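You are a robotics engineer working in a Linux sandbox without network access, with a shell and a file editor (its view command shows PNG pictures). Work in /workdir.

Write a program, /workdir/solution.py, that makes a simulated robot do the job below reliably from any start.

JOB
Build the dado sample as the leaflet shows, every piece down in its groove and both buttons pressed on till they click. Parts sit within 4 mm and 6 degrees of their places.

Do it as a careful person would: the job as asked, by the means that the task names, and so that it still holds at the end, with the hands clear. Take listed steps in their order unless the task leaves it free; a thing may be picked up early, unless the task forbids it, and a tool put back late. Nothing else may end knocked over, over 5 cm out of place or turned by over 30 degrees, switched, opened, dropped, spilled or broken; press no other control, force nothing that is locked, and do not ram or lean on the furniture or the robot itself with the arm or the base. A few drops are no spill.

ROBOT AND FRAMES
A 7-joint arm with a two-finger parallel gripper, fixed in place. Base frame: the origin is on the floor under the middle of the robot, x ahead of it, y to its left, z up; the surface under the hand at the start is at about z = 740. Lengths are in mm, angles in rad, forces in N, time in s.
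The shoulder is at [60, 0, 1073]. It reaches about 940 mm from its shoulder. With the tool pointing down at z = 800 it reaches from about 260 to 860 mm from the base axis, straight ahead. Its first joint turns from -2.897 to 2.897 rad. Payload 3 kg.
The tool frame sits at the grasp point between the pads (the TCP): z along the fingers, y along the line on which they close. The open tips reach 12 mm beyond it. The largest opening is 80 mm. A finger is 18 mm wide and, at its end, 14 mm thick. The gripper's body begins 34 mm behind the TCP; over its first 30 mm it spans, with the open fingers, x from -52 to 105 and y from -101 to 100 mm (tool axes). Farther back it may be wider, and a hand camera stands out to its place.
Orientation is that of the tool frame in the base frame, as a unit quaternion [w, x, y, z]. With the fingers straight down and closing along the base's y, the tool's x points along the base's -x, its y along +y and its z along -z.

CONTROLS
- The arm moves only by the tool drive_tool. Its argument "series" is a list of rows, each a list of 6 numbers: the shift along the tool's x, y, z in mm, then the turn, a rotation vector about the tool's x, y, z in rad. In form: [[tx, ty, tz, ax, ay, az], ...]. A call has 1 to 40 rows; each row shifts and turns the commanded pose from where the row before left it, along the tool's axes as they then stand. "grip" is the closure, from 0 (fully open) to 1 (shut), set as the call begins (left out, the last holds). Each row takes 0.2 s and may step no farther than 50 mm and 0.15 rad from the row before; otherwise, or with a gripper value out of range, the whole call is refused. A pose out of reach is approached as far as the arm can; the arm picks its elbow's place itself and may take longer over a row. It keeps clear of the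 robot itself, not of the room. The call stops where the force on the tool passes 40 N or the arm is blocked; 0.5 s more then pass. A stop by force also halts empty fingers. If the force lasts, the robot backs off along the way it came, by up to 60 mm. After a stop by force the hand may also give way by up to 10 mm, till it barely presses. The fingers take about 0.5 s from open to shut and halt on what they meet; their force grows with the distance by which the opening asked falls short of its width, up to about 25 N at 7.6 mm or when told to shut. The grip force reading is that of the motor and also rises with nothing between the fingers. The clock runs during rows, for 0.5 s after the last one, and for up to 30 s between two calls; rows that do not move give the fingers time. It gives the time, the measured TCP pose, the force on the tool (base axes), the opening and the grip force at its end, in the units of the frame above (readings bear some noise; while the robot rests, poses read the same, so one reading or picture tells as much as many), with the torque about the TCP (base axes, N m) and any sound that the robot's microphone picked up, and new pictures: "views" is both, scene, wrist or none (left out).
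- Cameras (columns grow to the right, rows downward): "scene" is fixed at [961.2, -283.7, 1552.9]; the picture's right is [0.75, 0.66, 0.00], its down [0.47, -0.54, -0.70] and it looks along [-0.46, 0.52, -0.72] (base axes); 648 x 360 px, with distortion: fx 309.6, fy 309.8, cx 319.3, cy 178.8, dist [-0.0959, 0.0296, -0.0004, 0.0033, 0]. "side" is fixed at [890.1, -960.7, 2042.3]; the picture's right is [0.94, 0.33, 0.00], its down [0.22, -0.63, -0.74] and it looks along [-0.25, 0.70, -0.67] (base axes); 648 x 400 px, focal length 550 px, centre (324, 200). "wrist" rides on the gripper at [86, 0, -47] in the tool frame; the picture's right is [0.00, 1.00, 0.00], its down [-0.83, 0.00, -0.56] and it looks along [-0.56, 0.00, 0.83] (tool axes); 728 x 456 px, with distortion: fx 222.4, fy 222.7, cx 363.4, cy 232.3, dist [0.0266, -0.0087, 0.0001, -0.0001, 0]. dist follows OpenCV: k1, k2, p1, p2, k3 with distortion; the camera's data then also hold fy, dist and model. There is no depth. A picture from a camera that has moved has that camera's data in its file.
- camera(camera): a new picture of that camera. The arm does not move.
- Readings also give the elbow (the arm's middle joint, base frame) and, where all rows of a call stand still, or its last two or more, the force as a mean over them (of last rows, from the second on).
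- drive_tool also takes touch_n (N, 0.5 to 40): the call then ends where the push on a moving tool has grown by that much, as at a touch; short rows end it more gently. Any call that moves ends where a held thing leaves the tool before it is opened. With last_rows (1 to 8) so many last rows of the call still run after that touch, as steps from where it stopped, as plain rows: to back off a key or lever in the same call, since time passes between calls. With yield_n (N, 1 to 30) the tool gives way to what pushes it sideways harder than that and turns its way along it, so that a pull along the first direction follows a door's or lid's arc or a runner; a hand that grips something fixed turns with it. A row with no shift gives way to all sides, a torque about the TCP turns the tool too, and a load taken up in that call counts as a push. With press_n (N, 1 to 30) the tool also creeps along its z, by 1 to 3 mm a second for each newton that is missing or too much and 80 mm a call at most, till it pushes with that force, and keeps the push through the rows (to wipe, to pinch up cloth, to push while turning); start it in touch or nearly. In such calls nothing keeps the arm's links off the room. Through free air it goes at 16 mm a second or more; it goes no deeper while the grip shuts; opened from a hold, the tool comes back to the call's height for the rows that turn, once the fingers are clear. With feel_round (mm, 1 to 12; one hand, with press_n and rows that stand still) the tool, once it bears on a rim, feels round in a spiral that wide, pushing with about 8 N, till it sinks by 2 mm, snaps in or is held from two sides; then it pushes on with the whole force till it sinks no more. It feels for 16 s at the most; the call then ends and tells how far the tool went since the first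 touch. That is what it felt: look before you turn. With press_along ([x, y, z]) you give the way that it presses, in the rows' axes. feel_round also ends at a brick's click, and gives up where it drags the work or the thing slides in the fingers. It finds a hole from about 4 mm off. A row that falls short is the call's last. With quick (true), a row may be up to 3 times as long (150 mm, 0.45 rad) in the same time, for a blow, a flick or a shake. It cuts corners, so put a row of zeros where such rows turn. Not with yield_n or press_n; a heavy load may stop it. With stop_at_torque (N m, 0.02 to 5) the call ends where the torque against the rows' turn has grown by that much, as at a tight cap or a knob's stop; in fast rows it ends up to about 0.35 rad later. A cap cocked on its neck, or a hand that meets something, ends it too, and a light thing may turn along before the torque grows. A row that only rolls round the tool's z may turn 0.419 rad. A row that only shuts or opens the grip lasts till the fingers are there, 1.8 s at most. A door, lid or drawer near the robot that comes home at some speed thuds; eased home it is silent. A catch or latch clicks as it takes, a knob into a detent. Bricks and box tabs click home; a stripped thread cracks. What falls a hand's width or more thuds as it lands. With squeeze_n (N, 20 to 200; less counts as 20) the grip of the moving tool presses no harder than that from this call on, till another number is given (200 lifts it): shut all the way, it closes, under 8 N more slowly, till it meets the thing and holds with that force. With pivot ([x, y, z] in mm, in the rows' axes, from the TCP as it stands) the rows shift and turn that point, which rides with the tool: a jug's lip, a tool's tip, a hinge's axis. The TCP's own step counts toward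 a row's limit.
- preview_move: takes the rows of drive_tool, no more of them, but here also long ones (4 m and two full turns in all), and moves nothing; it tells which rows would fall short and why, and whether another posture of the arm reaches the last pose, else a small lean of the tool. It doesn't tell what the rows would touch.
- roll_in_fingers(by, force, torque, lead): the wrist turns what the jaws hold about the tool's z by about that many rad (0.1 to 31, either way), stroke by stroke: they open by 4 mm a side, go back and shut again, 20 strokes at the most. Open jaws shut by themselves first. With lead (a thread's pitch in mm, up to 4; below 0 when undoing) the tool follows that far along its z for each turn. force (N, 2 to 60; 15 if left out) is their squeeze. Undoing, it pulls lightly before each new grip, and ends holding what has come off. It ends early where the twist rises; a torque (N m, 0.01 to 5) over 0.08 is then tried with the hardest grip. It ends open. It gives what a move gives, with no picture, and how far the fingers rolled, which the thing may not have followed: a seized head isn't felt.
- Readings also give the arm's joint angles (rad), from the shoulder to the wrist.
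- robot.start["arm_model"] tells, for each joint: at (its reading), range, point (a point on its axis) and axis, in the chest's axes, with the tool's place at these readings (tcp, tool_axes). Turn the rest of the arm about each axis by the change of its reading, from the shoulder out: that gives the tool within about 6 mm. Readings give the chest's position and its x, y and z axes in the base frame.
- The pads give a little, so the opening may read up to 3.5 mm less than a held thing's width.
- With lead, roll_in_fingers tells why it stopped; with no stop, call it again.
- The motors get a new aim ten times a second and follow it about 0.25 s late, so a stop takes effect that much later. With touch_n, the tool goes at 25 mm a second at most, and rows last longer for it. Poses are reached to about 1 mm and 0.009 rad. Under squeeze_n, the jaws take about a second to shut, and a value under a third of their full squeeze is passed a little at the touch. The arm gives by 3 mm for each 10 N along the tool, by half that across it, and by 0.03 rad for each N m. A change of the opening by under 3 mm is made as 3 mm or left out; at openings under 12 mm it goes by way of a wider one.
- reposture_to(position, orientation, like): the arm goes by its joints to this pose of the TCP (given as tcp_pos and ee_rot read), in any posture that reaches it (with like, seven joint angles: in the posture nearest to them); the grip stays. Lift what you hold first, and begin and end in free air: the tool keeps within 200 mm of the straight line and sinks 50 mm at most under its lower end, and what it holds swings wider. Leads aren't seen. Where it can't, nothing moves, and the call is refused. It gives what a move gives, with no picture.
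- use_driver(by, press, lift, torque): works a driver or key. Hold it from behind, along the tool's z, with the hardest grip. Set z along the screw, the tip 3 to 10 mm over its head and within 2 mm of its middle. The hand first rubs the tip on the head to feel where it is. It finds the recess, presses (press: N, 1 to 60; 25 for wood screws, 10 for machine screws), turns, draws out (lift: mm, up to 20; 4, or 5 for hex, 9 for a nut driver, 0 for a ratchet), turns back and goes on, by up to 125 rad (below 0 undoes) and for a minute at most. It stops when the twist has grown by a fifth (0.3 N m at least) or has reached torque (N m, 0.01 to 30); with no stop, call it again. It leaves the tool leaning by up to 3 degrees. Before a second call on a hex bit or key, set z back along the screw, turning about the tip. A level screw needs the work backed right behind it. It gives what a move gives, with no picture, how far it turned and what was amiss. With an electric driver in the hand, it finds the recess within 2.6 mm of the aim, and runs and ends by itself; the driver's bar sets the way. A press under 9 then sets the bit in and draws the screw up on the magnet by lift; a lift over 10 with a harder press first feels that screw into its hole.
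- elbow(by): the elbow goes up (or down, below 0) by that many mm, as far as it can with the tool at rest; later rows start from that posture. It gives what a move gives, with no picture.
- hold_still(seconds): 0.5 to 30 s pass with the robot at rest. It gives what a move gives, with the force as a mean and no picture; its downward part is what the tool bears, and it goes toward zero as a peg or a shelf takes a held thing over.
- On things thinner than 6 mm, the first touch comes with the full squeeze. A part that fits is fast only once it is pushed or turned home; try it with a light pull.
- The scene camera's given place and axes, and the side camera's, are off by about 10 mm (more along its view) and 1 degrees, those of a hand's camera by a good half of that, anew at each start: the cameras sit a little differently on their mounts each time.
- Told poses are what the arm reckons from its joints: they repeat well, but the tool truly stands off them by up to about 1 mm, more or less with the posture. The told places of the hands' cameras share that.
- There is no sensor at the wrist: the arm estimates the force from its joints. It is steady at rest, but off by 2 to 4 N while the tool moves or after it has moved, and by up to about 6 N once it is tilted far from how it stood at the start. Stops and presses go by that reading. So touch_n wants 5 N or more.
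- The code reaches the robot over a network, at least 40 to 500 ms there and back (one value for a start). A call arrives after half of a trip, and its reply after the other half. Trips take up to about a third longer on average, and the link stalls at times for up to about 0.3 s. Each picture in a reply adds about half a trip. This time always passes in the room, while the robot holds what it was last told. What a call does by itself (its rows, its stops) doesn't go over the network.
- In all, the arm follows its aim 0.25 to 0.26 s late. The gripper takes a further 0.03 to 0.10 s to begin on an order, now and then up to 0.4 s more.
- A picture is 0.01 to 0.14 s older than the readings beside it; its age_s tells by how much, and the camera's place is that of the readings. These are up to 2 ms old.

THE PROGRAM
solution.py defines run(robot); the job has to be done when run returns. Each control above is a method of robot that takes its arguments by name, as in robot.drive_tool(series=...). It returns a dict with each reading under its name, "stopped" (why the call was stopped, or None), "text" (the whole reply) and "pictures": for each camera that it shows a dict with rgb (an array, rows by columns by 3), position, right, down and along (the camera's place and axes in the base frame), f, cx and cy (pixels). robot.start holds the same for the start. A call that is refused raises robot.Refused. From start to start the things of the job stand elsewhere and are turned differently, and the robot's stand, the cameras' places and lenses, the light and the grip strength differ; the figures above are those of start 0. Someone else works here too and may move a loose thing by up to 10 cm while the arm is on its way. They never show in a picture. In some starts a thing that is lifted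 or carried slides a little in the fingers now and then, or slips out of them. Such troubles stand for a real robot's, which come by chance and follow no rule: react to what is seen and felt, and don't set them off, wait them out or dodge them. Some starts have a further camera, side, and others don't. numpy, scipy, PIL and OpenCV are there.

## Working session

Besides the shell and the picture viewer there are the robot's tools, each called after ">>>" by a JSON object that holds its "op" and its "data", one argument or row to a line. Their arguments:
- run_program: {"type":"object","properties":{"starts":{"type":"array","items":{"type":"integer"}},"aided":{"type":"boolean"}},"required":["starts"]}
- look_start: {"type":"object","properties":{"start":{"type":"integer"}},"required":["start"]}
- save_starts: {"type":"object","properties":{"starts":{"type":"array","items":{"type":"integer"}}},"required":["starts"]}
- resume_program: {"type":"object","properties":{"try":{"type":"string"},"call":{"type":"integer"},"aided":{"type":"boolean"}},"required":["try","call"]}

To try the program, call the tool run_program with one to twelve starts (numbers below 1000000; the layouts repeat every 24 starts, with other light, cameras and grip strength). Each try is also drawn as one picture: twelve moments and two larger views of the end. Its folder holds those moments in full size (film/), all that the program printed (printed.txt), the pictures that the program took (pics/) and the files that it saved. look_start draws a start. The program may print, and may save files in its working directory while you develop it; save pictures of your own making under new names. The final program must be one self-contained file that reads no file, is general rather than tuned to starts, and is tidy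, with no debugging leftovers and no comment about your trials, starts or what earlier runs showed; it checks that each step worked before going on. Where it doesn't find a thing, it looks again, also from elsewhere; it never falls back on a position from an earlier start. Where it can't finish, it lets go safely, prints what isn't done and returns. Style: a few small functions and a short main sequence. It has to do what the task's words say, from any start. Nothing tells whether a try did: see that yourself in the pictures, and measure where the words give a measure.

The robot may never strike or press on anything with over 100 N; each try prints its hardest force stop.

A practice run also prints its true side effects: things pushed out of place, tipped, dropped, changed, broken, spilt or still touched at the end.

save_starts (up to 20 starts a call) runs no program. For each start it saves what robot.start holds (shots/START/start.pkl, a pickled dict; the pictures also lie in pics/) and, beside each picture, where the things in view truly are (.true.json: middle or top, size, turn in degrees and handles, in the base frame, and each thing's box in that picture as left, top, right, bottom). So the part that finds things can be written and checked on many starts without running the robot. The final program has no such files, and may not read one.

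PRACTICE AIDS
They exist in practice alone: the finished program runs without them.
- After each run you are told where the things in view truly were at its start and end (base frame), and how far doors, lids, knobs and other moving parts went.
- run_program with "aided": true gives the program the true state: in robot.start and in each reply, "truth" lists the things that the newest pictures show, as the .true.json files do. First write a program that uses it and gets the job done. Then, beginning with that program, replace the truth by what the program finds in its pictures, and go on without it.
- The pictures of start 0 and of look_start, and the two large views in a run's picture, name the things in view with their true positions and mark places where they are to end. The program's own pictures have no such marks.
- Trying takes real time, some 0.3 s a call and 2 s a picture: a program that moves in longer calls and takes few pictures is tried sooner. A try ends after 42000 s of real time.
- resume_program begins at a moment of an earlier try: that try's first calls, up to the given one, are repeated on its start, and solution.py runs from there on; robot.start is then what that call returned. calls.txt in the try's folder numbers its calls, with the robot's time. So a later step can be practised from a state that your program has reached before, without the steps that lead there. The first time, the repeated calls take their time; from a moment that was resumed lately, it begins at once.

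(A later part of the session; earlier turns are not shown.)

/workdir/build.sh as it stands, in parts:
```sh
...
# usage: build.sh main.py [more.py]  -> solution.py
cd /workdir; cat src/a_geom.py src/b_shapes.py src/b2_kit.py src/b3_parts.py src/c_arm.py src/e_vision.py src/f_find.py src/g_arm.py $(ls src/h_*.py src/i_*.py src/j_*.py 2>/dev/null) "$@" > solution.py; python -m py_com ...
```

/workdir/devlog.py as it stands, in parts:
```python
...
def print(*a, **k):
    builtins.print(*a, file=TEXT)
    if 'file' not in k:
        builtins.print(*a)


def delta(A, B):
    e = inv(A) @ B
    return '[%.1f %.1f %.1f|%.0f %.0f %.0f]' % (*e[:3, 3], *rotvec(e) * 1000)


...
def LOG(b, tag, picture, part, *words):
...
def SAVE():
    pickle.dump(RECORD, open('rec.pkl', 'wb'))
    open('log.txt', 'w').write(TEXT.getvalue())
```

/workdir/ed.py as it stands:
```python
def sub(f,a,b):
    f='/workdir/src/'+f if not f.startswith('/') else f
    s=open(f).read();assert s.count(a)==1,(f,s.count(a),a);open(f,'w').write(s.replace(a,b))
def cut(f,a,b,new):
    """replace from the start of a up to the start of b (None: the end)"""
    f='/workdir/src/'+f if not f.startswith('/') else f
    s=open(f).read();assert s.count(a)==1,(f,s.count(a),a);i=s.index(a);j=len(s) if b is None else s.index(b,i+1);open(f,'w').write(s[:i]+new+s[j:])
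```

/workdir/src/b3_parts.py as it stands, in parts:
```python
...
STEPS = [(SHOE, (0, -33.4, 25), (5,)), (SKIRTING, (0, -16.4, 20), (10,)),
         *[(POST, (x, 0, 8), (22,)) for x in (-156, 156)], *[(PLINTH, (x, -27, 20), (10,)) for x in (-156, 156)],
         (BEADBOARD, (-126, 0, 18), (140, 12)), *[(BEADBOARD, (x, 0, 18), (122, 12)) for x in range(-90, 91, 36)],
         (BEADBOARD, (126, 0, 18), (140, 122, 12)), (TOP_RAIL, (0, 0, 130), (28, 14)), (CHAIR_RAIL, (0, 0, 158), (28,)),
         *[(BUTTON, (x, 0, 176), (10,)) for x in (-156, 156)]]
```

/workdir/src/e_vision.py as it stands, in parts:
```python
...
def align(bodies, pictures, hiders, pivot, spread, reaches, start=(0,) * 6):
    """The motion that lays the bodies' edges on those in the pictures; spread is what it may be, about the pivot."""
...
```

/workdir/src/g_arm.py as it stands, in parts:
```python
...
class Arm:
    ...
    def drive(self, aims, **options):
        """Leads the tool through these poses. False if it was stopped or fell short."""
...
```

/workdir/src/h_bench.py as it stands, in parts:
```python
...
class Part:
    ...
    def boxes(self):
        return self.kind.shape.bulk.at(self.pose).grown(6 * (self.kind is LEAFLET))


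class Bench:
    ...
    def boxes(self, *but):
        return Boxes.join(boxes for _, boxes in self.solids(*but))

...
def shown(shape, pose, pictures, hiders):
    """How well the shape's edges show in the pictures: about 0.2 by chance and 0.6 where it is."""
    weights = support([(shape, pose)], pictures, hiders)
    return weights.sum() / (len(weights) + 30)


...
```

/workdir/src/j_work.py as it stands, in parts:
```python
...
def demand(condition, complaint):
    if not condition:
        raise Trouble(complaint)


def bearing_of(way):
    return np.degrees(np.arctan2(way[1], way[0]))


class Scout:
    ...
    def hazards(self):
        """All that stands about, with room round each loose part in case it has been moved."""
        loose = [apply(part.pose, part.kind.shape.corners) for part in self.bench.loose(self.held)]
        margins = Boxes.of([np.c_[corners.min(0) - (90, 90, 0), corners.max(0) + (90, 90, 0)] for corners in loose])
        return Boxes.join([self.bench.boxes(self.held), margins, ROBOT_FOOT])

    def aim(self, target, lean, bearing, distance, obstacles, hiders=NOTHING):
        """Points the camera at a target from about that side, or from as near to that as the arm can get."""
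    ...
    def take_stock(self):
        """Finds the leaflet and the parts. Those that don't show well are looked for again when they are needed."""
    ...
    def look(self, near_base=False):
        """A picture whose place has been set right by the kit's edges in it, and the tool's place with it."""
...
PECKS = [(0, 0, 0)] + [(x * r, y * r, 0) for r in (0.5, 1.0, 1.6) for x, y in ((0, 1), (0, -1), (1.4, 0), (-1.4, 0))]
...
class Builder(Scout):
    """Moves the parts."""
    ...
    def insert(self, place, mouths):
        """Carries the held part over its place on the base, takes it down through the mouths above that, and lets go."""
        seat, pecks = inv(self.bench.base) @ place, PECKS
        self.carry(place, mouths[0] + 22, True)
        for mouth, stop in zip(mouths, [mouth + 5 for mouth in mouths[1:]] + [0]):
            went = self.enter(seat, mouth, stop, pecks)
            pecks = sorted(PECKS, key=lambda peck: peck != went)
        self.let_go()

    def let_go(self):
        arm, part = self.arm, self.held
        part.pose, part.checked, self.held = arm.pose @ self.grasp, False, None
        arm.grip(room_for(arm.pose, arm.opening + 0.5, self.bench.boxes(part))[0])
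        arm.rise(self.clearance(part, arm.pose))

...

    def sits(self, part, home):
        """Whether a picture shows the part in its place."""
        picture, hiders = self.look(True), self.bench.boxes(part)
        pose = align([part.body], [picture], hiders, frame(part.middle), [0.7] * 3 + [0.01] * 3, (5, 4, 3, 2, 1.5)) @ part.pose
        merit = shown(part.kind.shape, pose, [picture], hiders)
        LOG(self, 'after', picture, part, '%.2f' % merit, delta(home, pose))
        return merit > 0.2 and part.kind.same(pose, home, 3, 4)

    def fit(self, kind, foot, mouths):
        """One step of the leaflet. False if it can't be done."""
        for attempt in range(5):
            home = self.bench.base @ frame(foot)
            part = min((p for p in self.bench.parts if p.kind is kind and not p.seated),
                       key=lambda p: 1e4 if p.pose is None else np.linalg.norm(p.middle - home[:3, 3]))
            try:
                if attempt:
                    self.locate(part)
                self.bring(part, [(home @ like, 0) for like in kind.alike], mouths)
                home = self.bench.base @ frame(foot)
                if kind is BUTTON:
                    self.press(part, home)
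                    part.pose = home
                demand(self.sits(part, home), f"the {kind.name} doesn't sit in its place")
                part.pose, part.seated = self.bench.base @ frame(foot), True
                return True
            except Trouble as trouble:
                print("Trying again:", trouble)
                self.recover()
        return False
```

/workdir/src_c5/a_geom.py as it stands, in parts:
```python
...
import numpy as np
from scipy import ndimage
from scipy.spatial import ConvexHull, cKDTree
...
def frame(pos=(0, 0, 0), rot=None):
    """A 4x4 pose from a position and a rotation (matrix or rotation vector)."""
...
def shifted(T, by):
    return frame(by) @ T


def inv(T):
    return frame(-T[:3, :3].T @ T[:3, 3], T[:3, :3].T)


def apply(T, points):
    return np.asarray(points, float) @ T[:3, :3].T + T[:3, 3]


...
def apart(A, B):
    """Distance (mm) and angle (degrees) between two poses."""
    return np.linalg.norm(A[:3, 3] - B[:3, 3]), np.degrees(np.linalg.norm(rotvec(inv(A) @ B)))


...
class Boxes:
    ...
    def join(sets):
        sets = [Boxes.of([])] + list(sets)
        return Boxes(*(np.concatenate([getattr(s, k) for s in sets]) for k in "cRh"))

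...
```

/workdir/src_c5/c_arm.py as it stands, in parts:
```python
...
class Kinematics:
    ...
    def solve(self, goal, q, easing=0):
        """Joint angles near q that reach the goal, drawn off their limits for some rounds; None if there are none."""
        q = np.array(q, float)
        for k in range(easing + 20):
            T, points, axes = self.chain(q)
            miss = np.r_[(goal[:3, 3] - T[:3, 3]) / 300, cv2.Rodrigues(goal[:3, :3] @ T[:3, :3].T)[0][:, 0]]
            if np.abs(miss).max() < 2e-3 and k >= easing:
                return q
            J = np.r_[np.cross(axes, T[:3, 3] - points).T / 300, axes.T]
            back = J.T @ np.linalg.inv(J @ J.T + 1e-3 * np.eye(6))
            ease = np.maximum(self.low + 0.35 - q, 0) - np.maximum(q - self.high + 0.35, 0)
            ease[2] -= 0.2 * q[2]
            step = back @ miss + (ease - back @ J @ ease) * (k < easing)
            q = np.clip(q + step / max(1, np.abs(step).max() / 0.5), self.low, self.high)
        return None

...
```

```bash
cd /workdir && for s in 3 4; do echo "== $s"; grep -n "" runs/021_start$s/log.txt | sed -n '14,200p' | cut -c1-170  ; done
```

```text
== 3
14: 151   64    plan shoe  lean 0/0 gap 1.3/1.5 at [52.  0. 18.] w14 @(0,-33,34) tilt 0 yaw -0
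15: 167  102 #7 hover shoe  0.54 0.27 [-0.2 -0.2 -0.0|-0 0 -1]
16: 170  109    down shoe  [-0.3 -0.6 0.2|-1 4 1] None 19.0
17: 172  110    grip shoe  [0.1 -0.5 -0.1|3 -2 -1] 13.0 30.8
18: 181  117 #8 held shoe  0.43 [-0.5 0.2 0.0|-0 7 1]  base 0.35 [-0.8 -0.4 -0.0|0 -0 0]
19: 192  127 #9 held shoe  0.45 [-0.5 0.2 0.1|-0 8 1]  base 0.31 [-1.0 -0.6 -0.0|0 -0 -0]
20: 192  127    peck shoe  5 (0, 0, 0) [0.1 -0.2 7.0|0 -5 -3] -> [-0.3 -0.4 4.6|-1 -5 -3] 5.2 True
21: 197  129 #10 held shoe  0.45 [-0.4 0.2 -0.2|-0 7 1]  base 0.34 [-1.2 -0.7 0.0|0 0 0]
22: 208  138 #11 held shoe  0.38 [-0.3 0.2 0.0|-0 0 0]  base 0.28 [-1.3 -0.5 0.0|0 0 -1]
23: 208  138    peck shoe  5 (0.0, 0.5, 0) [-0.1 0.4 7.3|-0 -4 -3] -> [-0.6 1.0 0.1|-0 3 -1] 0.5 True
24: 212  142 #12 after shoe  0.54 [-0.2 0.1 0.0|-1 1 -1]
25: 213  142    plan skirt lean 0/0 gap 6.1/2.0 at [55.  0. 38.] w12 @(-1,-17,44) tilt 0 yaw -0
26: 216  148 #13 hover skirt 0.49 0.39 [-0.4 -0.1 0.0|0 -0 -2]
27: 220  156    down skirt [0.3 0.2 1.1|-0 5 1] None 31.9
28: 222  157    grip skirt [0.3 -0.1 0.9|3 6 1] 11.6 30.8
29: 231  165 #14 held skirt 0.42 [-1.0 0.0 -0.2|0 -3 1]  base 0.25 [-1.0 -0.2 0.0|0 0 0]
30: 246  176 #15 held skirt 0.23 [-0.9 0.1 -0.7|0 2 1]  base 0.17 [-1.0 -0.0 0.0|0 0 0]
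31: 246  176    peck skirt 10 (0, 0, 0) [-0.1 -0.2 12.7|1 2 -2] -> [0.2 0.8 0.5|8 1 1] 0.6 True
32: 252  180 #16 after skirt 0.37 [0.3 0.1 0.4|10 -3 -1]
33: 253  180    plan post lean 0/-0 gap 12.0/12.0 at [ -0.   0. 147.] w30 @(-157,-0,97) tilt 0 yaw 0
34: 258  189 #17 hover post 0.55 0.47 [0.1 0.3 -0.1|-0 -0 -4]
35: 262  196    down post [-0.2 0.5 0.2|-1 0 2] None 49.7
36: 265  198    grip post [-0.2 0.5 0.2|-2 -1 2] 29.6 31.2
37: 281  210 #18 held post 0.48 [-1.5 -0.1 0.1|5 6 -1]  base 0.30 [-0.1 0.1 0.0|0 0 -1]
38: 294  223    peck post 22 (0, 0, 0) [0.0 0.3 24.6|1 -4 -1] -> [-0.2 0.5 0.9|-0 -5 -1] 0.9 True
39: 299  226 #19 after post 0.55 [-0.0 0.2 0.4|0 0 2]
40: 299  226    plan post lean 0/-0 gap 12.0/12.0 at [ -0.   0. 147.] w30 @(156,-0,97) tilt 0 yaw -0
41: 309  244 #20 hover post 0.44 0.55 [0.0 3.5 0.5|23 0 -42]
42: 313  253    down post [-0.4 -0.1 0.2|1 -2 4] None 49.6
43: 315  254    grip post [-0.4 -0.2 0.0|1 -0 -2] 29.6 31.1
44: 336  273 #21 held post 0.51 [0.6 -0.0 -0.2|4 5 -0]  base 0.23 [-0.3 0.2 0.0|0 0 0]
45: 346  283    peck post 22 (0, 0, 0) [0.0 -0.3 24.6|-2 1 2] -> [0.2 0.0 0.5|-2 1 2] 0.5 True
46: 350  286 #22 after post 0.49 [0.1 0.4 0.0|1 2 1]
47: 364  309 #25 locate plint 3.3 @(-258,55,31) tilt 0 yaw 81 moved 0.6
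48: 388  309    plan plint lean -10/-10 gap 3.7/12.0 at [-1.  0. 55.] w16 VIA @(-516,-254,19) tilt 0 yaw 180 BLOCKED by bead
49: 389  309    plan beadb lean 0/0 gap 12.0/12.0 at [  0.  -0. 115.] w40 @(396,-246,61) tilt 0 yaw -0
50: 404  341 #26 hover beadb 0.57 0.63 [-0.2 1.8 -0.9|4 -2 -3]
51: 407  349    down beadb [0.0 0.0 0.7|-3 0 -1] None 60.6
52: 409  351    grip beadb [-0.0 0.1 0.5|-2 -1 -2] 40.6 31.3
53: 422  362 #27 held beadb 0.62 [-0.6 -0.1 -1.1|1 5 -0]  base 0.35 [-0.3 0.4 0.0|0 0 -1]
54: 428  368    floor beadb [-0.2 -0.1 -0.5|-0 4 3] True
55: 454  371    plan plint lean -10/-10 gap 3.7/12.0 at [-1.  0. 55.] w16 VIA @(-476,-230,19) tilt 0 yaw 180
56: 468  404 #28 hover plint 0.56 0.44 [0.0 -0.2 0.0|0 -0 -4]
57: 471  410    down plint [0.1 -0.5 -0.2|-5 4 -4] None 35.6
58: 472  411    grip plint [-0.0 -0.4 -0.3|-2 5 5] 15.4 31.1
59: 488  423 #29 held plint 0.42 [0.4 -0.0 -0.0|1 1 -0]  base 0.00 [-0.3 0.4 0.0|0 0 -1]
60: 500  438    floor plint [0.1 -0.3 0.5|3 -2 6] True
61: 523  440    plan plint lean -35/-35 gap 12.0/2.1 at [ 0. -9. 54.] w31 @(-156,-26,51) tilt 0 yaw -0
62: 535  468 #30 hover plint 0.49 0.49 [-1.3 1.0 -0.4|-3 1 -20]
63: 538  474    down plint [0.1 1.0 0.2|5 -2 4] None 51.3
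64: 539  476    grip plint [-0.0 1.0 0.2|5 -2 4] 30.2 30.9
65: 556  491 #31 held plint 0.33 [0.1 -0.1 -0.7|1 1 -0]  base 0.31 [-0.2 0.2 0.0|0 0 1]
66: 563  500    peck plint 10 (0, 0, 0) [0.1 0.2 12.7|3 3 -0] -> [0.1 1.0 8.6|3 3 -0] 8.7 True
67: 568  501 #32 held plint 0.33 [0.3 -0.1 -0.8|0 1 -0]  base 0.30 [-0.1 -0.2 0.0|0 0 -0]
68: 579  511    peck plint 10 (0.0, 0.5, 0) [0.3 0.5 12.4|2 4 1] -> [-0.3 0.4 -0.4|2 4 1] -0.3 True
69: 583  514 #33 after plint 0.51 [-0.4 0.8 -0.1|4 1 1]
70: 598  540 #36 locate plint 3.2 @(191,-135,31) tilt 0 yaw -102 moved 0.4
71: 622  540    plan plint lean -10/-10 gap 5.9/12.0 at [ 0. -1. 55.] w31 VIA @(-516,-246,19) tilt 0 yaw 150 BLOCKED by bead
72: 623  540    plan beadb lean 0/0 gap 12.0/12.0 at [  0.  -0. 115.] w40 @(340,-206,61) tilt 0 yaw 90
73: 636  571 #37 hover beadb 0.59 0.66 [0.4 2.4 -0.8|9 -5 -3]
74: 639  577    down beadb [0.6 -0.7 0.5|2 -2 -6] None 60.0
75: 641  579    grip beadb [0.5 -0.8 0.3|2 -2 -6] 40.6 30.9
76: 656  591 #38 held beadb 0.52 [-0.1 0.2 -1.3|-3 6 0]  base 0.08 [-0.1 -0.1 0.0|0 0 -2]
77: 665  599    floor beadb [0.2 -0.4 -0.7|1 -2 5] True
78:Trying again: there is no way to take the plinth block
79: 728  666 #41 locate plint 3.5 @(191,-135,31) tilt 0 yaw -102 moved 0.3
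80:Trying again: there is no way to take the plinth block
81:Trying again: there is no way to look at the plinth block
82:Trying again: there is no way to look at the plinth block
83:Trying again: there is no way to look at the plinth block
84:RESULT failed at 5 plinth block
== 4
14: 155   56    plan shoe  lean 0/0 gap 1.3/1.5 at [52.  0. 18.] w14 @(-0,-33,34) tilt 0 yaw -0
15: 171   94 #7 hover shoe  0.55 0.31 [-0.0 -0.3 -0.0|0 0 -1]
16: 174  100    down shoe  [0.5 0.0 0.4|-1 -2 -0] None 19.0
17: 176  101    grip shoe  [0.4 0.1 0.3|-1 -2 -0] 13.0 29.5
18: 185  108 #8 held shoe  0.47 [0.9 0.1 -0.6|-0 2 0]  base 0.31 [0.2 -0.4 0.0|0 -0 -1]
19: 199  121 #9 held shoe  0.51 [0.9 0.2 -0.2|-0 3 0]  base 0.27 [-0.1 -0.7 0.0|0 -0 -1]
20: 199  121    peck shoe  5 (0, 0, 0) [0.1 -0.1 7.9|2 1 -3] -> [0.1 0.2 -0.0|1 -0 -2] 0.0 True
21: 203  124 #10 after shoe  0.60 [-0.3 0.6 0.2|-0 2 -1]
22: 204  124    plan skirt lean 0/0 gap 6.5/2.0 at [-55.   0.  38.] w12 @(-1,-17,44) tilt 0 yaw -0
23: 211  138 #11 hover skirt 0.56 0.47 [0.0 -0.1 0.0|0 0 0]
24: 213  143    down skirt [-0.2 0.3 -0.2|2 -1 -1] None 32.0
25: 214  144    grip skirt [-0.4 0.2 -0.1|-4 6 1] 11.5 29.7
26: 223  152 #12 held skirt 0.33 [0.1 -0.1 -0.3|0 2 0]  base 0.26 [-0.1 -0.2 0.0|0 -0 -1]
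27: 232  160 #13 held skirt 0.34 [-0.9 -0.2 -0.7|-0 13 -1]  base 0.27 [0.3 -0.4 0.0|0 -0 -2]
28: 232  160    peck skirt 10 (0, 0, 0) [0.0 -0.1 12.2|6 2 0] -> [0.6 -0.2 -0.2|4 12 2] 1.4 True
29: 237  163 #14 after skirt 0.49 [0.7 0.2 0.1|3 3 3]
30: 237  163    plan post lean 0/0 gap 12.0/12.0 at [ -0.   0. 147.] w30 @(-155,0,97) tilt 0 yaw -0
31: 244  174 #15 hover post 0.59 0.52 [-0.0 -0.0 0.0|-0 -0 -0]
32: 247  182    down post [0.6 -0.7 0.2|-2 4 2] None 49.8
33: 248  183    grip post [0.6 -0.7 0.1|-2 4 2] 29.5 29.8
34: 261  195 #16 held post 0.58 [0.5 -0.1 -0.6|1 2 -0]  base 0.32 [0.2 -0.2 0.0|0 -0 -2]
35: 271  204    peck post 22 (0, 0, 0) [0.1 -0.0 24.8|-1 1 2] -> [0.4 0.4 1.1|-1 1 2] 1.1 True
36: 274  206 #17 after post 0.58 [0.3 -0.2 0.6|-1 2 1]
37: 276  206    plan post lean 0/-90 gap 9.5/12.0 at [  3.   0. 144.] w30 VIA @(-508,-238,78) tilt 0 yaw -30
38: 284  218 #18 hover post 0.56 0.50 [-0.0 -0.0 0.2|1 -0 -0]
39: 287  224    down post [-0.3 -0.0 0.5|3 -3 -4] None 49.5
40: 288  225    grip post [-0.4 -0.3 0.1|-1 3 2] 30.0 30.0
41: 304  237 #19 held post 0.41 [0.3 -0.1 0.3|-0 4 -0]  base 0.00 [0.1 0.0 0.0|0 -0 -0]
42: 311  244    floor post [-0.3 -0.8 -0.2|-1 -3 4] True
43: 313  246    plan post lean -10/-10 gap 12.0/12.0 at [ -1.   0. 147.] w30 @(156,-0,97) tilt 0 yaw -0
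44: 320  258 #20 hover post 0.53 0.53 [-0.4 -0.6 0.0|2 3 2]
45: 323  265    down post [0.3 -0.2 -0.5|-2 -0 1] None 50.0
46: 324  266    grip post [0.3 -0.2 -0.6|-2 -0 1] 29.5 30.2
47:Trying again: stopped in row 7: the held thing left the tool; the commanded pose is now the measured one
48: 367  331    sought post 2.5 @(-510,-237,77) tilt 0 yaw 150
49: 383  355 #23 locate post 2.8 @(-511,-238,78) tilt 0 yaw 150 moved 0.9
50: 383  355    plan post lean 10/10 gap 12.0/12.0 at [ -1.   0. 147.] w30 @(156,-0,97) tilt 0 yaw -0
51: 388  361 #24 hover post 0.57 0.57 [-0.0 0.1 -0.1|-0 0 2]
52: 390  367    down post [-0.2 0.3 0.2|-3 2 -4] None 49.8
53: 391  368    grip post [-0.2 0.3 0.2|-3 2 -4] 29.5 30.0
54: 404  378 #25 held post 0.56 [0.3 -0.1 3.2|3 0 0]  base 0.36 [-0.5 0.0 0.0|0 -0 -0]
55: 426  399    peck post 22 (0, 0, 0) [-0.2 0.2 24.6|-2 5 1] -> [0.3 0.1 1.4|-1 3 1] 1.4 True
56: 429  402 #26 after post 0.55 [0.3 -0.0 1.0|2 -2 -0]
57: 444  426 #29 locate plint 3.3 @(-339,-192,31) tilt 0 yaw -79 moved 0.3
58: 473  426    plan plint lean -10/-10 gap 7.9/12.0 at [ 0. -1. 55.] w31 VIA @(-516,-246,20) tilt 0 yaw -150 BLOCKED by bead
59: 474  426    plan beadb lean 0/0 gap 12.0/12.0 at [  0.  -0. 115.] w40 @(20,-150,61) tilt 0 yaw -0
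60: 489  462 #30 hover beadb 0.56 0.62 [-0.2 1.6 -0.7|5 -3 -9]
61: 492  467    down beadb [-0.9 0.2 -0.9|-3 1 -0] None 60.5
62: 494  469    grip beadb [-1.0 -0.2 -0.9|3 -3 0] 40.5 29.9
63: 503  477 #31 held beadb 0.61 [-0.2 -0.1 -0.8|0 14 0]  base 0.35 [-0.5 -0.1 0.0|-0 -0 1]
64: 508  482    floor beadb [0.1 0.4 -0.1|0 -2 4] True
65: 543  484    plan plint lean -10/-10 gap 7.9/12.0 at [ 0.  1. 55.] w31 VIA @(-516,-238,20) tilt 0 yaw 120
66: 559  519 #32 hover plint 0.59 0.51 [-0.0 0.1 0.2|-0 0 -3]
67: 562  524    down plint [-0.5 -0.2 0.1|3 -1 -3] None 50.5
68: 563  525    grip plint [-0.8 0.1 0.1|5 2 -6] 30.5 29.4
69: 571  532 #33 held plint 0.47 [-0.5 0.0 -0.3|-0 1 0]  base 0.36 [-0.5 -0.1 0.0|0 -0 1]
70: 575  536    floor plint [0.6 0.2 -0.0|1 -1 -0] True
71: 589  538    plan plint lean -35/-35 gap 12.0/2.2 at [ 0. -9. 54.] w31 @(-156,-27,51) tilt 0 yaw 0
72: 601  564 #34 hover plint 0.55 0.55 [-0.3 1.4 0.0|-1 1 27]
73: 604  569    down plint [-0.1 -0.0 -0.3|-2 -2 2] None 51.5
74: 604  570    grip plint [0.3 -0.0 -0.4|-1 4 2] 30.5 29.3
75: 617  582 #35 held plint 0.44 [2.9 -0.4 -1.7|1 -8 -1] SLID base 0.30 [0.0 0.8 0.0|-0 -0 6]
76: 644  600    peck plint 10 (0, 0, 0) [0.1 -0.1 12.5|2 2 -2] -> [0.4 -0.2 9.8|2 2 -2] 9.8 True
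77: 646  601 #36 held plint 0.41 [0.2 -0.1 -0.2|0 1 -0]  base 0.23 [-0.1 0.9 0.0|-0 -0 14]
78: 683  620    peck plint 10 (0.0, 0.5, 0) [-0.1 -0.1 12.4|2 -0 -1] -> [-0.4 -0.5 10.0|-1 1 -2] 9.9 True
79: 686  621 #37 held plint 0.36 [0.0 0.0 -0.1|0 0 -0]  base 0.09 [-0.1 0.9 0.0|-0 -0 14]
80: 728  640    peck plint 10 (0.0, -0.5, 0) [0.2 -0.3 12.6|3 -6 5] -> [0.1 -0.6 10.1|4 -3 4] 9.8 True
81: 732  641 #38 held plint 0.42 [0.4 0.0 -0.7|0 2 -0]  base 0.03 [-0.1 0.9 0.0|-0 -0 14]
82: 774  660    peck plint 10 (0.7, 0.0, 0) [0.4 0.4 13.6|3 -1 3] -> [0.1 0.2 9.5|3 -1 3] 8.8 True
83: 778  661 #39 held plint 0.38 [0.8 -0.0 -1.0|0 3 -0]  base 0.02 [-0.1 0.9 0.0|-0 -0 14]
84: 815  681    peck plint 10 (-0.7, 0.0, 0) [2.1 -0.1 16.8|3 7 5] -> [2.1 -1.0 3.4|3 7 5] 3.4 True
85: 821  684 #40 after plint 0.52 [1.3 -1.1 4.2|-7 1 5]
86:Trying again: the plinth block doesn't sit in its place
87: 835  698 #42 locate plint -139.4 @(-174,34,61) tilt 0 yaw 0 moved 1.3
88: 887  758    sought plint -66.0 @(-163,38,50) tilt 12 yaw 13
89:Trying again: there is no way to look at the plinth block
90:Trying again: there is no way to look at the plinth block
91:Trying again: there is no way to look at the plinth block
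92:Trying again: there is no way to look at the plinth block
93:RESULT failed at 4 plinth block
```

View /workdir/runs/021_start0/film.png

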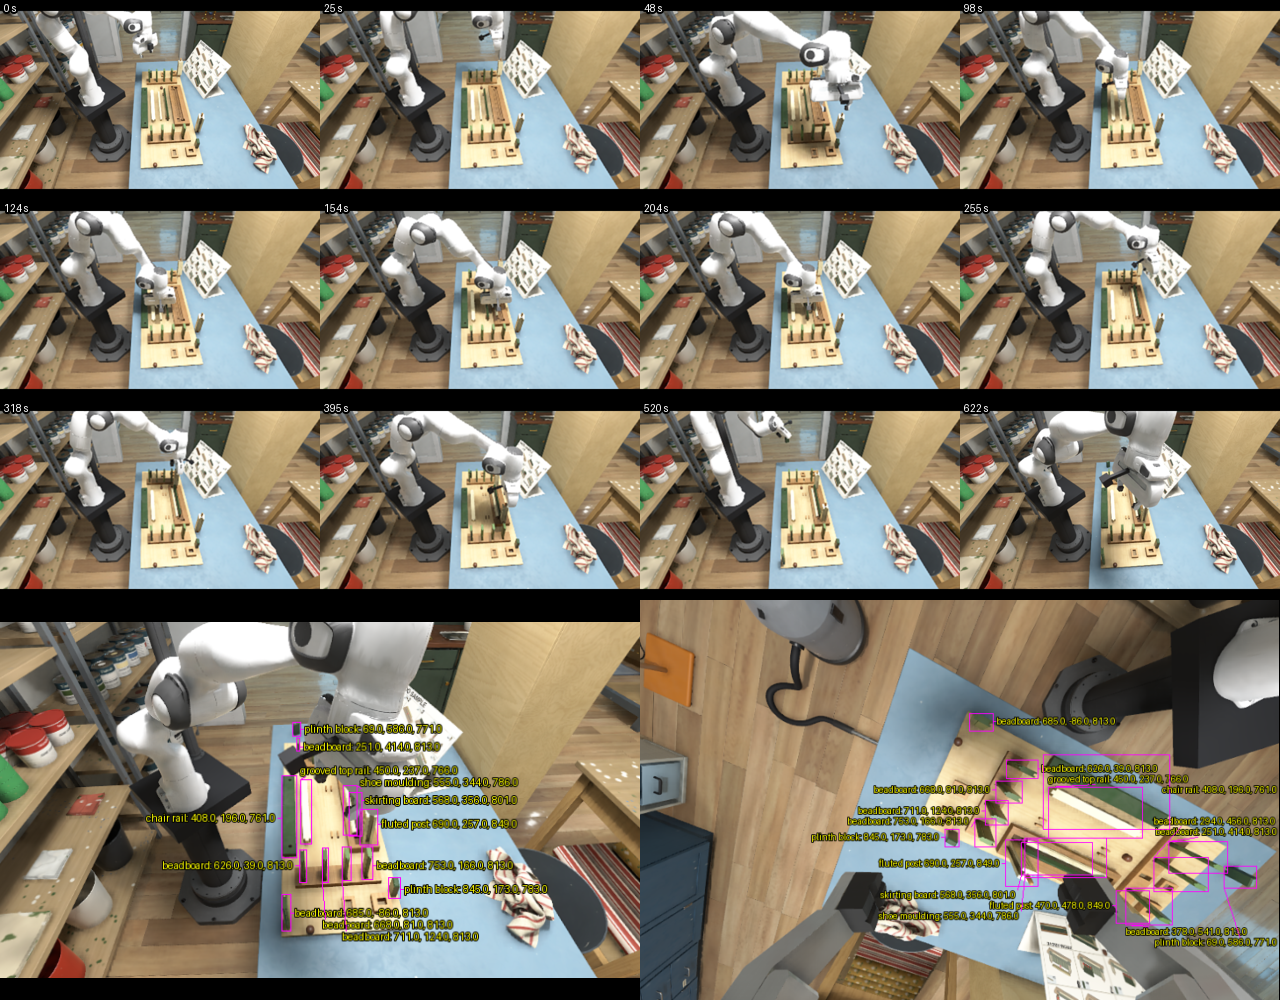

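```bash
cd /workdir && ls runs/021_start0 runs/021_start0/film; head -5 runs/021_start0/calls.txt | cut -c1-300; grep -n -i "force\|stop\|block" runs/021_start0/calls.txt | cut -c1-220 | head -30
```

```text
runs/021_start0:
calls.txt
film
film.png
log.txt
pics
printed.txt
rec.pkl
solution.py

runs/021_start0/film:
00_0s.png
01_25s.png
02_48s.png
03_98s.png
04_124s.png
05_154s.png
06_204s.png
07_255s.png
08_318s.png
09_395s.png
10_520s.png
11_622s.png
1 1.2 s drive_tool
2 2.3 s drive_tool
3 4.1 s reposture_to
4 6.5 s reposture_to
5 8.4 s drive_tool
```

```bash
cd /workdir && sed -n '14,44p' runs/021_start0/log.txt | cut -c1-170; cat sh.py rec.py
```

```text
  92   55    plan shoe  lean 0/0 gap 1.5/1.5 at [52.  0. 18.] w14 @(-0,-33,34) tilt 0 yaw -0
 109   91 #7 hover shoe  0.58 0.16 [-0.1 -0.1 -0.0|-0 0 -1]
 124  114 #10 locate shoe  2.4 @(0,-136,9) tilt 0 yaw 0 moved 0.2
 125  114    plan shoe  lean 0/0 gap 1.6/1.5 at [52.  0. 18.] w14 @(-0,-33,34) tilt 0 yaw -0
 129  121 #11 hover shoe  0.47 0.35 [-0.6 -0.3 0.1|-0 -0 -2]
 134  131    down shoe  [-0.6 0.5 0.7|5 4 3] None 19.0
 135  132    grip shoe  [-0.7 0.5 0.7|5 4 3] 13.3 24.9
 143  139 #12 held shoe  0.50 [0.8 0.2 -1.0|-0 3 2]  base 0.33 [-0.6 -0.4 0.0|0 0 -1]
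 152  147 #13 held shoe  0.50 [0.8 0.2 -0.9|-0 2 1]  base 0.32 [-0.8 -0.8 0.0|0 0 -1]
 152  147    peck shoe  5 (0, 0, 0) [0.1 0.1 7.2|-2 -4 2] -> [0.3 -0.3 5.9|-5 -1 3] 6.1 True
 156  148 #14 held shoe  0.53 [0.8 0.2 -0.9|-0 2 1]  base 0.33 [-0.8 -0.9 0.0|0 0 -1]
 169  163 #15 held shoe  0.51 [0.9 0.3 -0.3|-0 -4 -2]  base 0.30 [-0.8 -0.9 0.0|0 0 -1]
 169  163    peck shoe  5 (0.0, 0.5, 0) [0.1 0.5 6.9|4 3 -5] -> [0.1 1.3 2.6|4 12 -1] 4.2 True
 174  165 #16 held shoe  0.48 [0.9 0.2 -0.4|-0 -4 -2]  base 0.31 [-0.9 -0.7 0.0|0 0 -2]
 185  176 #17 held shoe  0.46 [0.8 0.3 -0.5|-0 4 2]  base 0.30 [-0.9 -0.8 0.0|0 0 -2]
 185  176    peck shoe  5 (0.0, -0.5, 0) [0.1 -0.5 7.9|4 2 -0] -> [0.4 -0.2 5.0|2 -5 -4] 5.6 True
 189  178 #18 held shoe  0.48 [0.8 0.2 -0.7|-0 4 2]  base 0.34 [-0.7 -0.5 0.0|0 -0 -2]
 205  193 #19 held shoe  0.48 [0.9 0.2 -0.5|-0 0 -1]  base 0.30 [-0.8 -0.6 0.0|0 -0 -2]
 205  193    peck shoe  5 (0.7, 0.0, 0) [0.5 0.1 7.8|4 -6 -4] -> [0.1 0.7 0.1|4 -2 1] 0.4 True
 209  196 #20 after shoe  0.62 [0.3 -0.0 0.3|5 1 -0]
 209  196    plan skirt lean 0/0 gap 9.9/2.0 at [55.  0. 38.] w12 @(-1,-17,44) tilt 0 yaw -0
 213  201 #21 hover skirt 0.55 0.25 [0.0 -0.1 0.0|0 0 -0]
 216  208    down skirt [0.3 -0.2 -0.3|-3 -1 4] None 23.1
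 218  209    grip skirt [0.3 -0.2 -0.4|5 -2 2] 11.6 25.0
 227  216 #22 held skirt 0.47 [0.2 -0.1 -0.3|-0 0 0]  base 0.29 [-0.9 -0.2 0.0|0 -0 -1]
 249  237 #23 held skirt 0.30 [0.2 -0.1 0.3|-0 -2 -1]  base 0.24 [-1.0 -0.3 0.0|0 -0 -1]
 249  237    peck skirt 10 (0, 0, 0) [-0.4 -0.0 12.3|-0 -1 -3] -> [-0.3 0.6 3.1|1 9 2] 4.2 True
 254  239 #24 held skirt 0.41 [0.2 -0.0 -0.7|-0 -24 -1]  base 0.28 [-0.9 -0.2 0.0|0 -0 -1]
 263  245 #25 held skirt 0.29 [0.2 -0.2 0.3|-0 -2 -1]  base 0.30 [-0.9 -0.4 0.0|0 -0 -2]
 263  245    peck skirt 10 (0.0, 0.5, 0) [-0.1 0.2 12.5|1 0 2] -> [0.9 0.9 1.6|-1 -14 0] 3.4 True
 268  248 #26 after skirt 0.33 [0.3 -0.1 1.6|2 -19 3]
from rec import *
# sh.py run:idx[:what] ...   optional env S (scale), W (half window round the part)
ims=[]
for a in sys.argv[1:]:
    run,i,*w=a.split(':');r=records(run)[int(i)];p,b,part=unpack(r);W=int(os.environ.get('W',0))
    box=around(p,part.middle,W) if W else None
    if w and w[0]=='all': im=show(r,box,float(os.environ.get('S',1)),'all')
    else: im=overlay(p,None if w else [part.body],box,float(os.environ.get('S',1)),b.boxes(part).grown(-.3))
    cv2.putText(im,a,(4,14),0,.5,(0,255,255));ims.append(im)
mont(ims,cols=int(os.environ.get('C',2)))
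from lib import *
KINDS={k.name:k for k in (LEAFLET,CHAIR_RAIL,SKIRTING,TOP_RAIL,SHOE,POST,PLINTH,BUTTON,BEADBOARD)}
def records(run): return pickle.load(open(glob.glob(f'/workdir/runs/{run}*/rec.pkl')[0],'rb'))
def unpack(r):
    p=Picture.__new__(Picture);d=dict(r['picture']);p.rgb=cv2.imdecode(np.frombuffer(d.pop('png'),np.uint8),1);p.blockers=Boxes(*d.pop('blockers'));p.__dict__.update(d)
    p.smooth=cv2.GaussianBlur(p.rgb.astype(np.float32),(0,0),.6)
    b=Bench.__new__(Bench);b.kit,b.board_colour,b.base=r['kit'],r['board'],r.get('base',r['kit']);b.parts=[]
    for n,T,s in r['parts']: b.parts.append(Part(KINDS[n],T));b.parts[-1].seated=s
    return p,b,(b.parts[r['part']] if r['part'] is not None else None)
def show(r,box=None,s=1,what='all'):
    p,b,part=unpack(r)
    things={'all':[(FITTINGS,b.kit),(BASE,b.base)]+[q.body for q in b.parts if q.pose is not None],'part':[(FITTINGS,b.kit),(BASE,b.base)]+([part.body] if part and part.pose is not None else []),'none':None}[what]
    return overlay(p,things,box,s,b.boxes(part).grown(-.3))
def revive(run,n):
    """an offline Builder at record n"""
    r=records(run)[n];p,b,part=unpack(r);s=int(glob.glob(f'/workdir/runs/{run}*')[0].split('start')[1].split('_')[0])
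    st=survey(s%24)[0]
    if os.path.exists(f'/workdir/shots/{s}/start.pkl'): st=pickle.load(open(f'/workdir/shots/{s}/start.pkl','rb'))
    B=Builder.__new__(Builder);B.bench=b;B.arm=Arm(type('R',(),dict(start=st)));B.arm.mount,B.arm.drift=r['mount'],r['drift']
    T=inv(r['drift'])@p.tool;x,y,z,w=Rotation.from_matrix(T[:3,:3]).as_quat()
    B.arm.reply=dict(tcp_pos=T[:3,3],ee_rot=[w,x,y,z],gripper_width=80,t=0,stopped=None);B.arm.reply['joint angles']=r['q']
    B.grasp=r['grasp'];B.held=None if r['held'] is None else b.parts[r['held']]
    return B,part,p
if __name__=='__main__':
    R=records(sys.argv[1]);a=sys.argv
    box=eval(a[5]) if len(a)>5 else None
    mont([show(R[int(i)],box,float(a[3]) if len(a)>3 else 1,a[4] if len(a)>4 else 'all') for i in a[2].split(',')],cols=int(a[6]) if len(a)>6 else min(2,len(a[2].split(','))))
```

```bash
cd /workdir
cat ed.py; python - <<'E'
from ed import *
sub('src/a_geom.py','''def inv(T):
    return frame(-T[:3, :3].T @ T[:3, 3], T[:3, :3].T)


''','')
sub('src/a_geom.py','from scipy import ndimage','from numpy.linalg import inv\nfrom scipy import ndimage')
sub('src/c_arm.py','np.linalg.inv(J','inv(J')
E
cat > tmain.py <<'E'


class Spy:
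    def __init__(self, robot):
        self.robot, self.start, self.Refused, self.n = robot, robot.start, robot.Refused, 0

    def __getattr__(self, name):
        def call(**k):
            self.n += 1
            r = getattr(self.robot, name)(**k)
            if name != 'camera':
                rows = np.array(k.get('series', [[0] * 6]))
                CALLS.append('%d %.1f %s %d %s %s q %s at %s F %s w %.1f %s' % (
                    self.n, r['t'], name[:5], len(rows), np.round(rows.sum(0)[:3], 1), {a: b for a, b in k.items() if a in ('touch_n', 'grip', 'press_n')},
                    ' '.join('%.2f' % a for a in r['joint angles']), r['tcp_pos'], r['ft_force'], r['gripper_width'], (r['stopped'] or '')[:70]))
                if r['stopped'] and 'touch_n' not in k and len(STOPS) < 4:
                    STOPS.append(self.n)
                    self.robot.camera(camera='scene')
                    self.n += 1
                if set(r) - KEYS:
                    CALLS.append('   keys %s' % {a: r[a] for a in set(r) - KEYS if a not in ('pictures', 'text')})
                    KEYS.update(set(r) - {'sound', 'sounds', 'heard'})
            return r
        return call


CALLS, STOPS, KEYS = [], [], set()


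def run(robot):
    builder = Builder(Spy(robot))
    try:
        builder.take_stock()
        for n, step in enumerate(STEPS):
            if not builder.fit(*step):
                print('RESULT failed at', n, step[0].name)
                break
        else:
            print('RESULT done')
    finally:
        SAVE()
        open('calls.log', 'w').write('\n'.join(CALLS))
E
export OMP_NUM_THREADS=1; S=1 C=2 python sh.py 021_start0:24 021_start0:25 021_start0:26 021_start0:28:all
```

```text
def sub(f,a,b):
    f='/workdir/src/'+f if not f.startswith('/') else f
    s=open(f).read();assert s.count(a)==1,(f,s.count(a),a);open(f,'w').write(s.replace(a,b))
def cut(f,a,b,new):
    """replace from the start of a up to the start of b (None: the end)"""
    f='/workdir/src/'+f if not f.startswith('/') else f
    s=open(f).read();assert s.count(a)==1,(f,s.count(a),a);i=s.index(a);j=len(s) if b is None else s.index(b,i+1);open(f,'w').write(s[:i]+new+s[j:])Traceback (most recent call last):
  File "<stdin>", line 2, in <module>
  File "/workdir/ed.py", line 3, in sub
    s=open(f).read();assert s.count(a)==1,(f,s.count(a),a);open(f,'w').write(s.replace(a,b))
      ~~~~^^^
FileNotFoundError: [Errno 2] No such file or directory: '/workdir/src/src/a_geom.py'
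```

View /workdir/v/z.png

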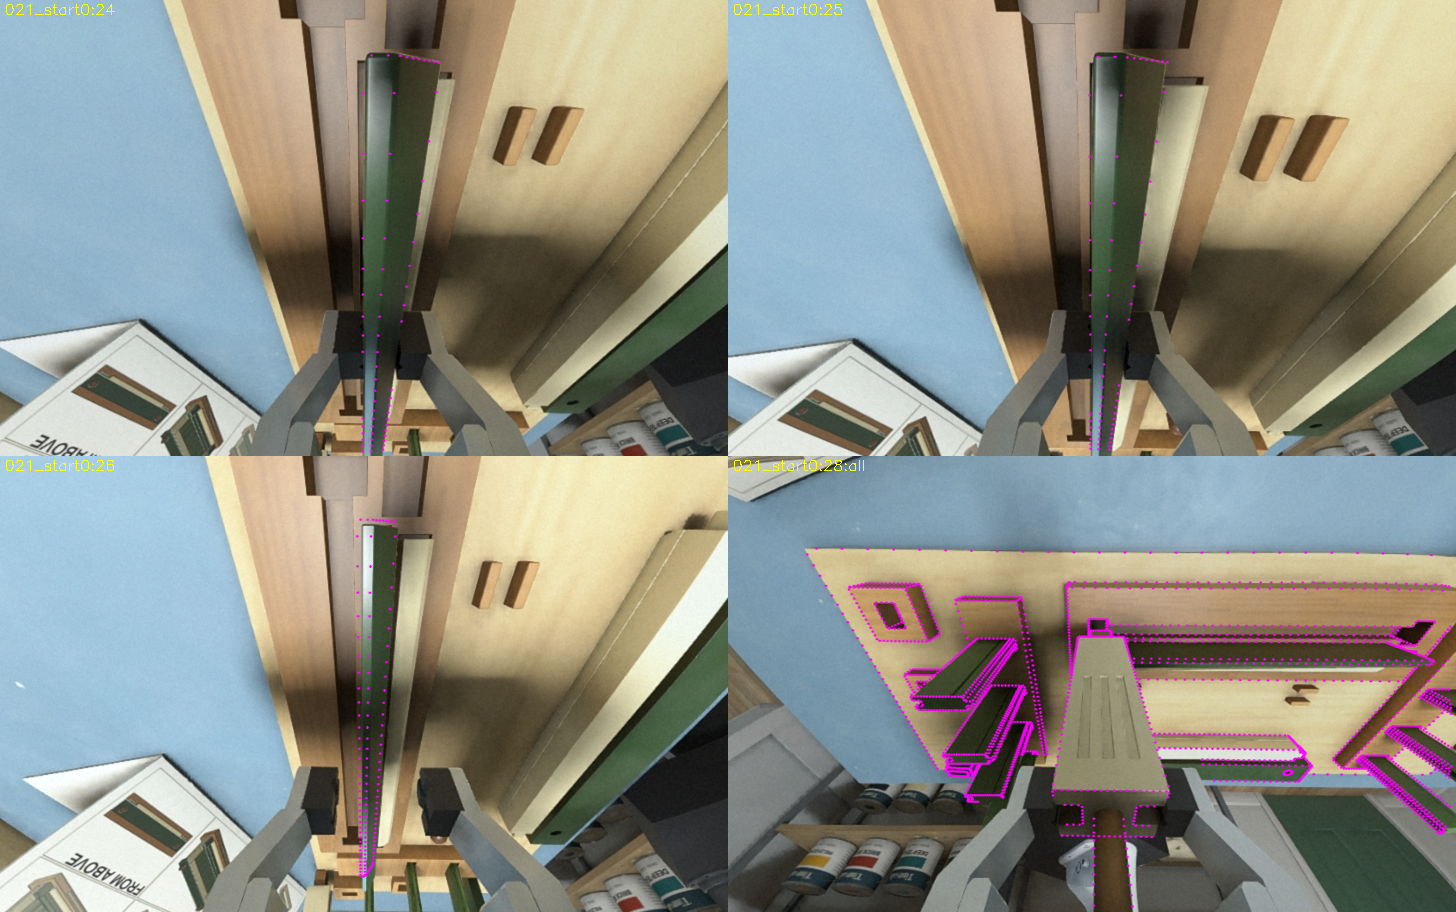

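```bash
cd /workdir && python - <<'E'
from ed import *
sub('a_geom.py','''def inv(T):
    return frame(-T[:3, :3].T @ T[:3, 3], T[:3, :3].T)


''','')
sub('a_geom.py','from scipy import ndimage','from numpy.linalg import inv\nfrom scipy import ndimage')
sub('c_arm.py','np.linalg.inv(J','inv(J')
cut('j_work.py','    def sits(self','    def fit(self','''    def sits(self, part, home):
        """Whether a picture shows the part down in its place, rather than riding on a rim with one end or both."""
        bench, shape = self.bench, part.kind.shape
        if shape.size[0] > 100:
            self.aim(part.middle, 50, bearing_of(home[:3, 1]), 210, self.hazards())
        picture, hiders, fits = self.look(True), bench.boxes(part), []
        for up, tip in ((0, 0), (4, 1), (4, -1), (8, 0)):
            pose = home @ frame(up * Z, tip * 8 / max(shape.size[0], 200) * Y)
            pose = align([(shape, pose)], [picture], hiders, frame(part.middle), [0.7] * 3 + [0.01] * 3, (5, 4, 3, 2, 1.5)) @ pose
            fits.append((shown(shape, pose, [picture], hiders) - 0.004 * up, pose))
        merit, part.pose = max(fits, key=lambda fit: fit[0])
        LOG(self, 'after', picture, part, '%.2f' % merit, delta(home, part.pose), *('%.2f' % fit[0] for fit in fits))
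        return merit > 0.2 and np.abs(apply(inv(home) @ part.pose, shape.corners) - shape.corners)[:, 2].max() < 3

''')
sub('j_work.py','''            pecks = sorted(PECKS, key=lambda peck: peck != went)
        self.let_go()''','''            pecks = sorted(PECKS, key=lambda peck: peck != went)
        lever = (self.arm.pose[:3, 3] - place[:3, 3]) @ place[:3, 0]
        if abs(lever) > 30:  # draws a rail's far end off the groove's rim, should it ride there
            self.arm.drive([shifted(self.arm.pose, np.sign(lever) * by * place[:3, 0] + 0.5 * Z) for by in (1, 2, 2, 0.8, 0.8)])
        self.let_go()''')
sub('j_work.py','''                demand(self.sits(part, home), f"the {kind.name} doesn't sit in its place")''','''                home = min((home @ like for like in kind.alike), key=lambda T: apart(T, part.pose)[1])
                demand(self.sits(part, home), f"the {kind.name} doesn't sit in its place")''')
E
./build.sh devlog.py tmain.py
```

```text
(no output)
```

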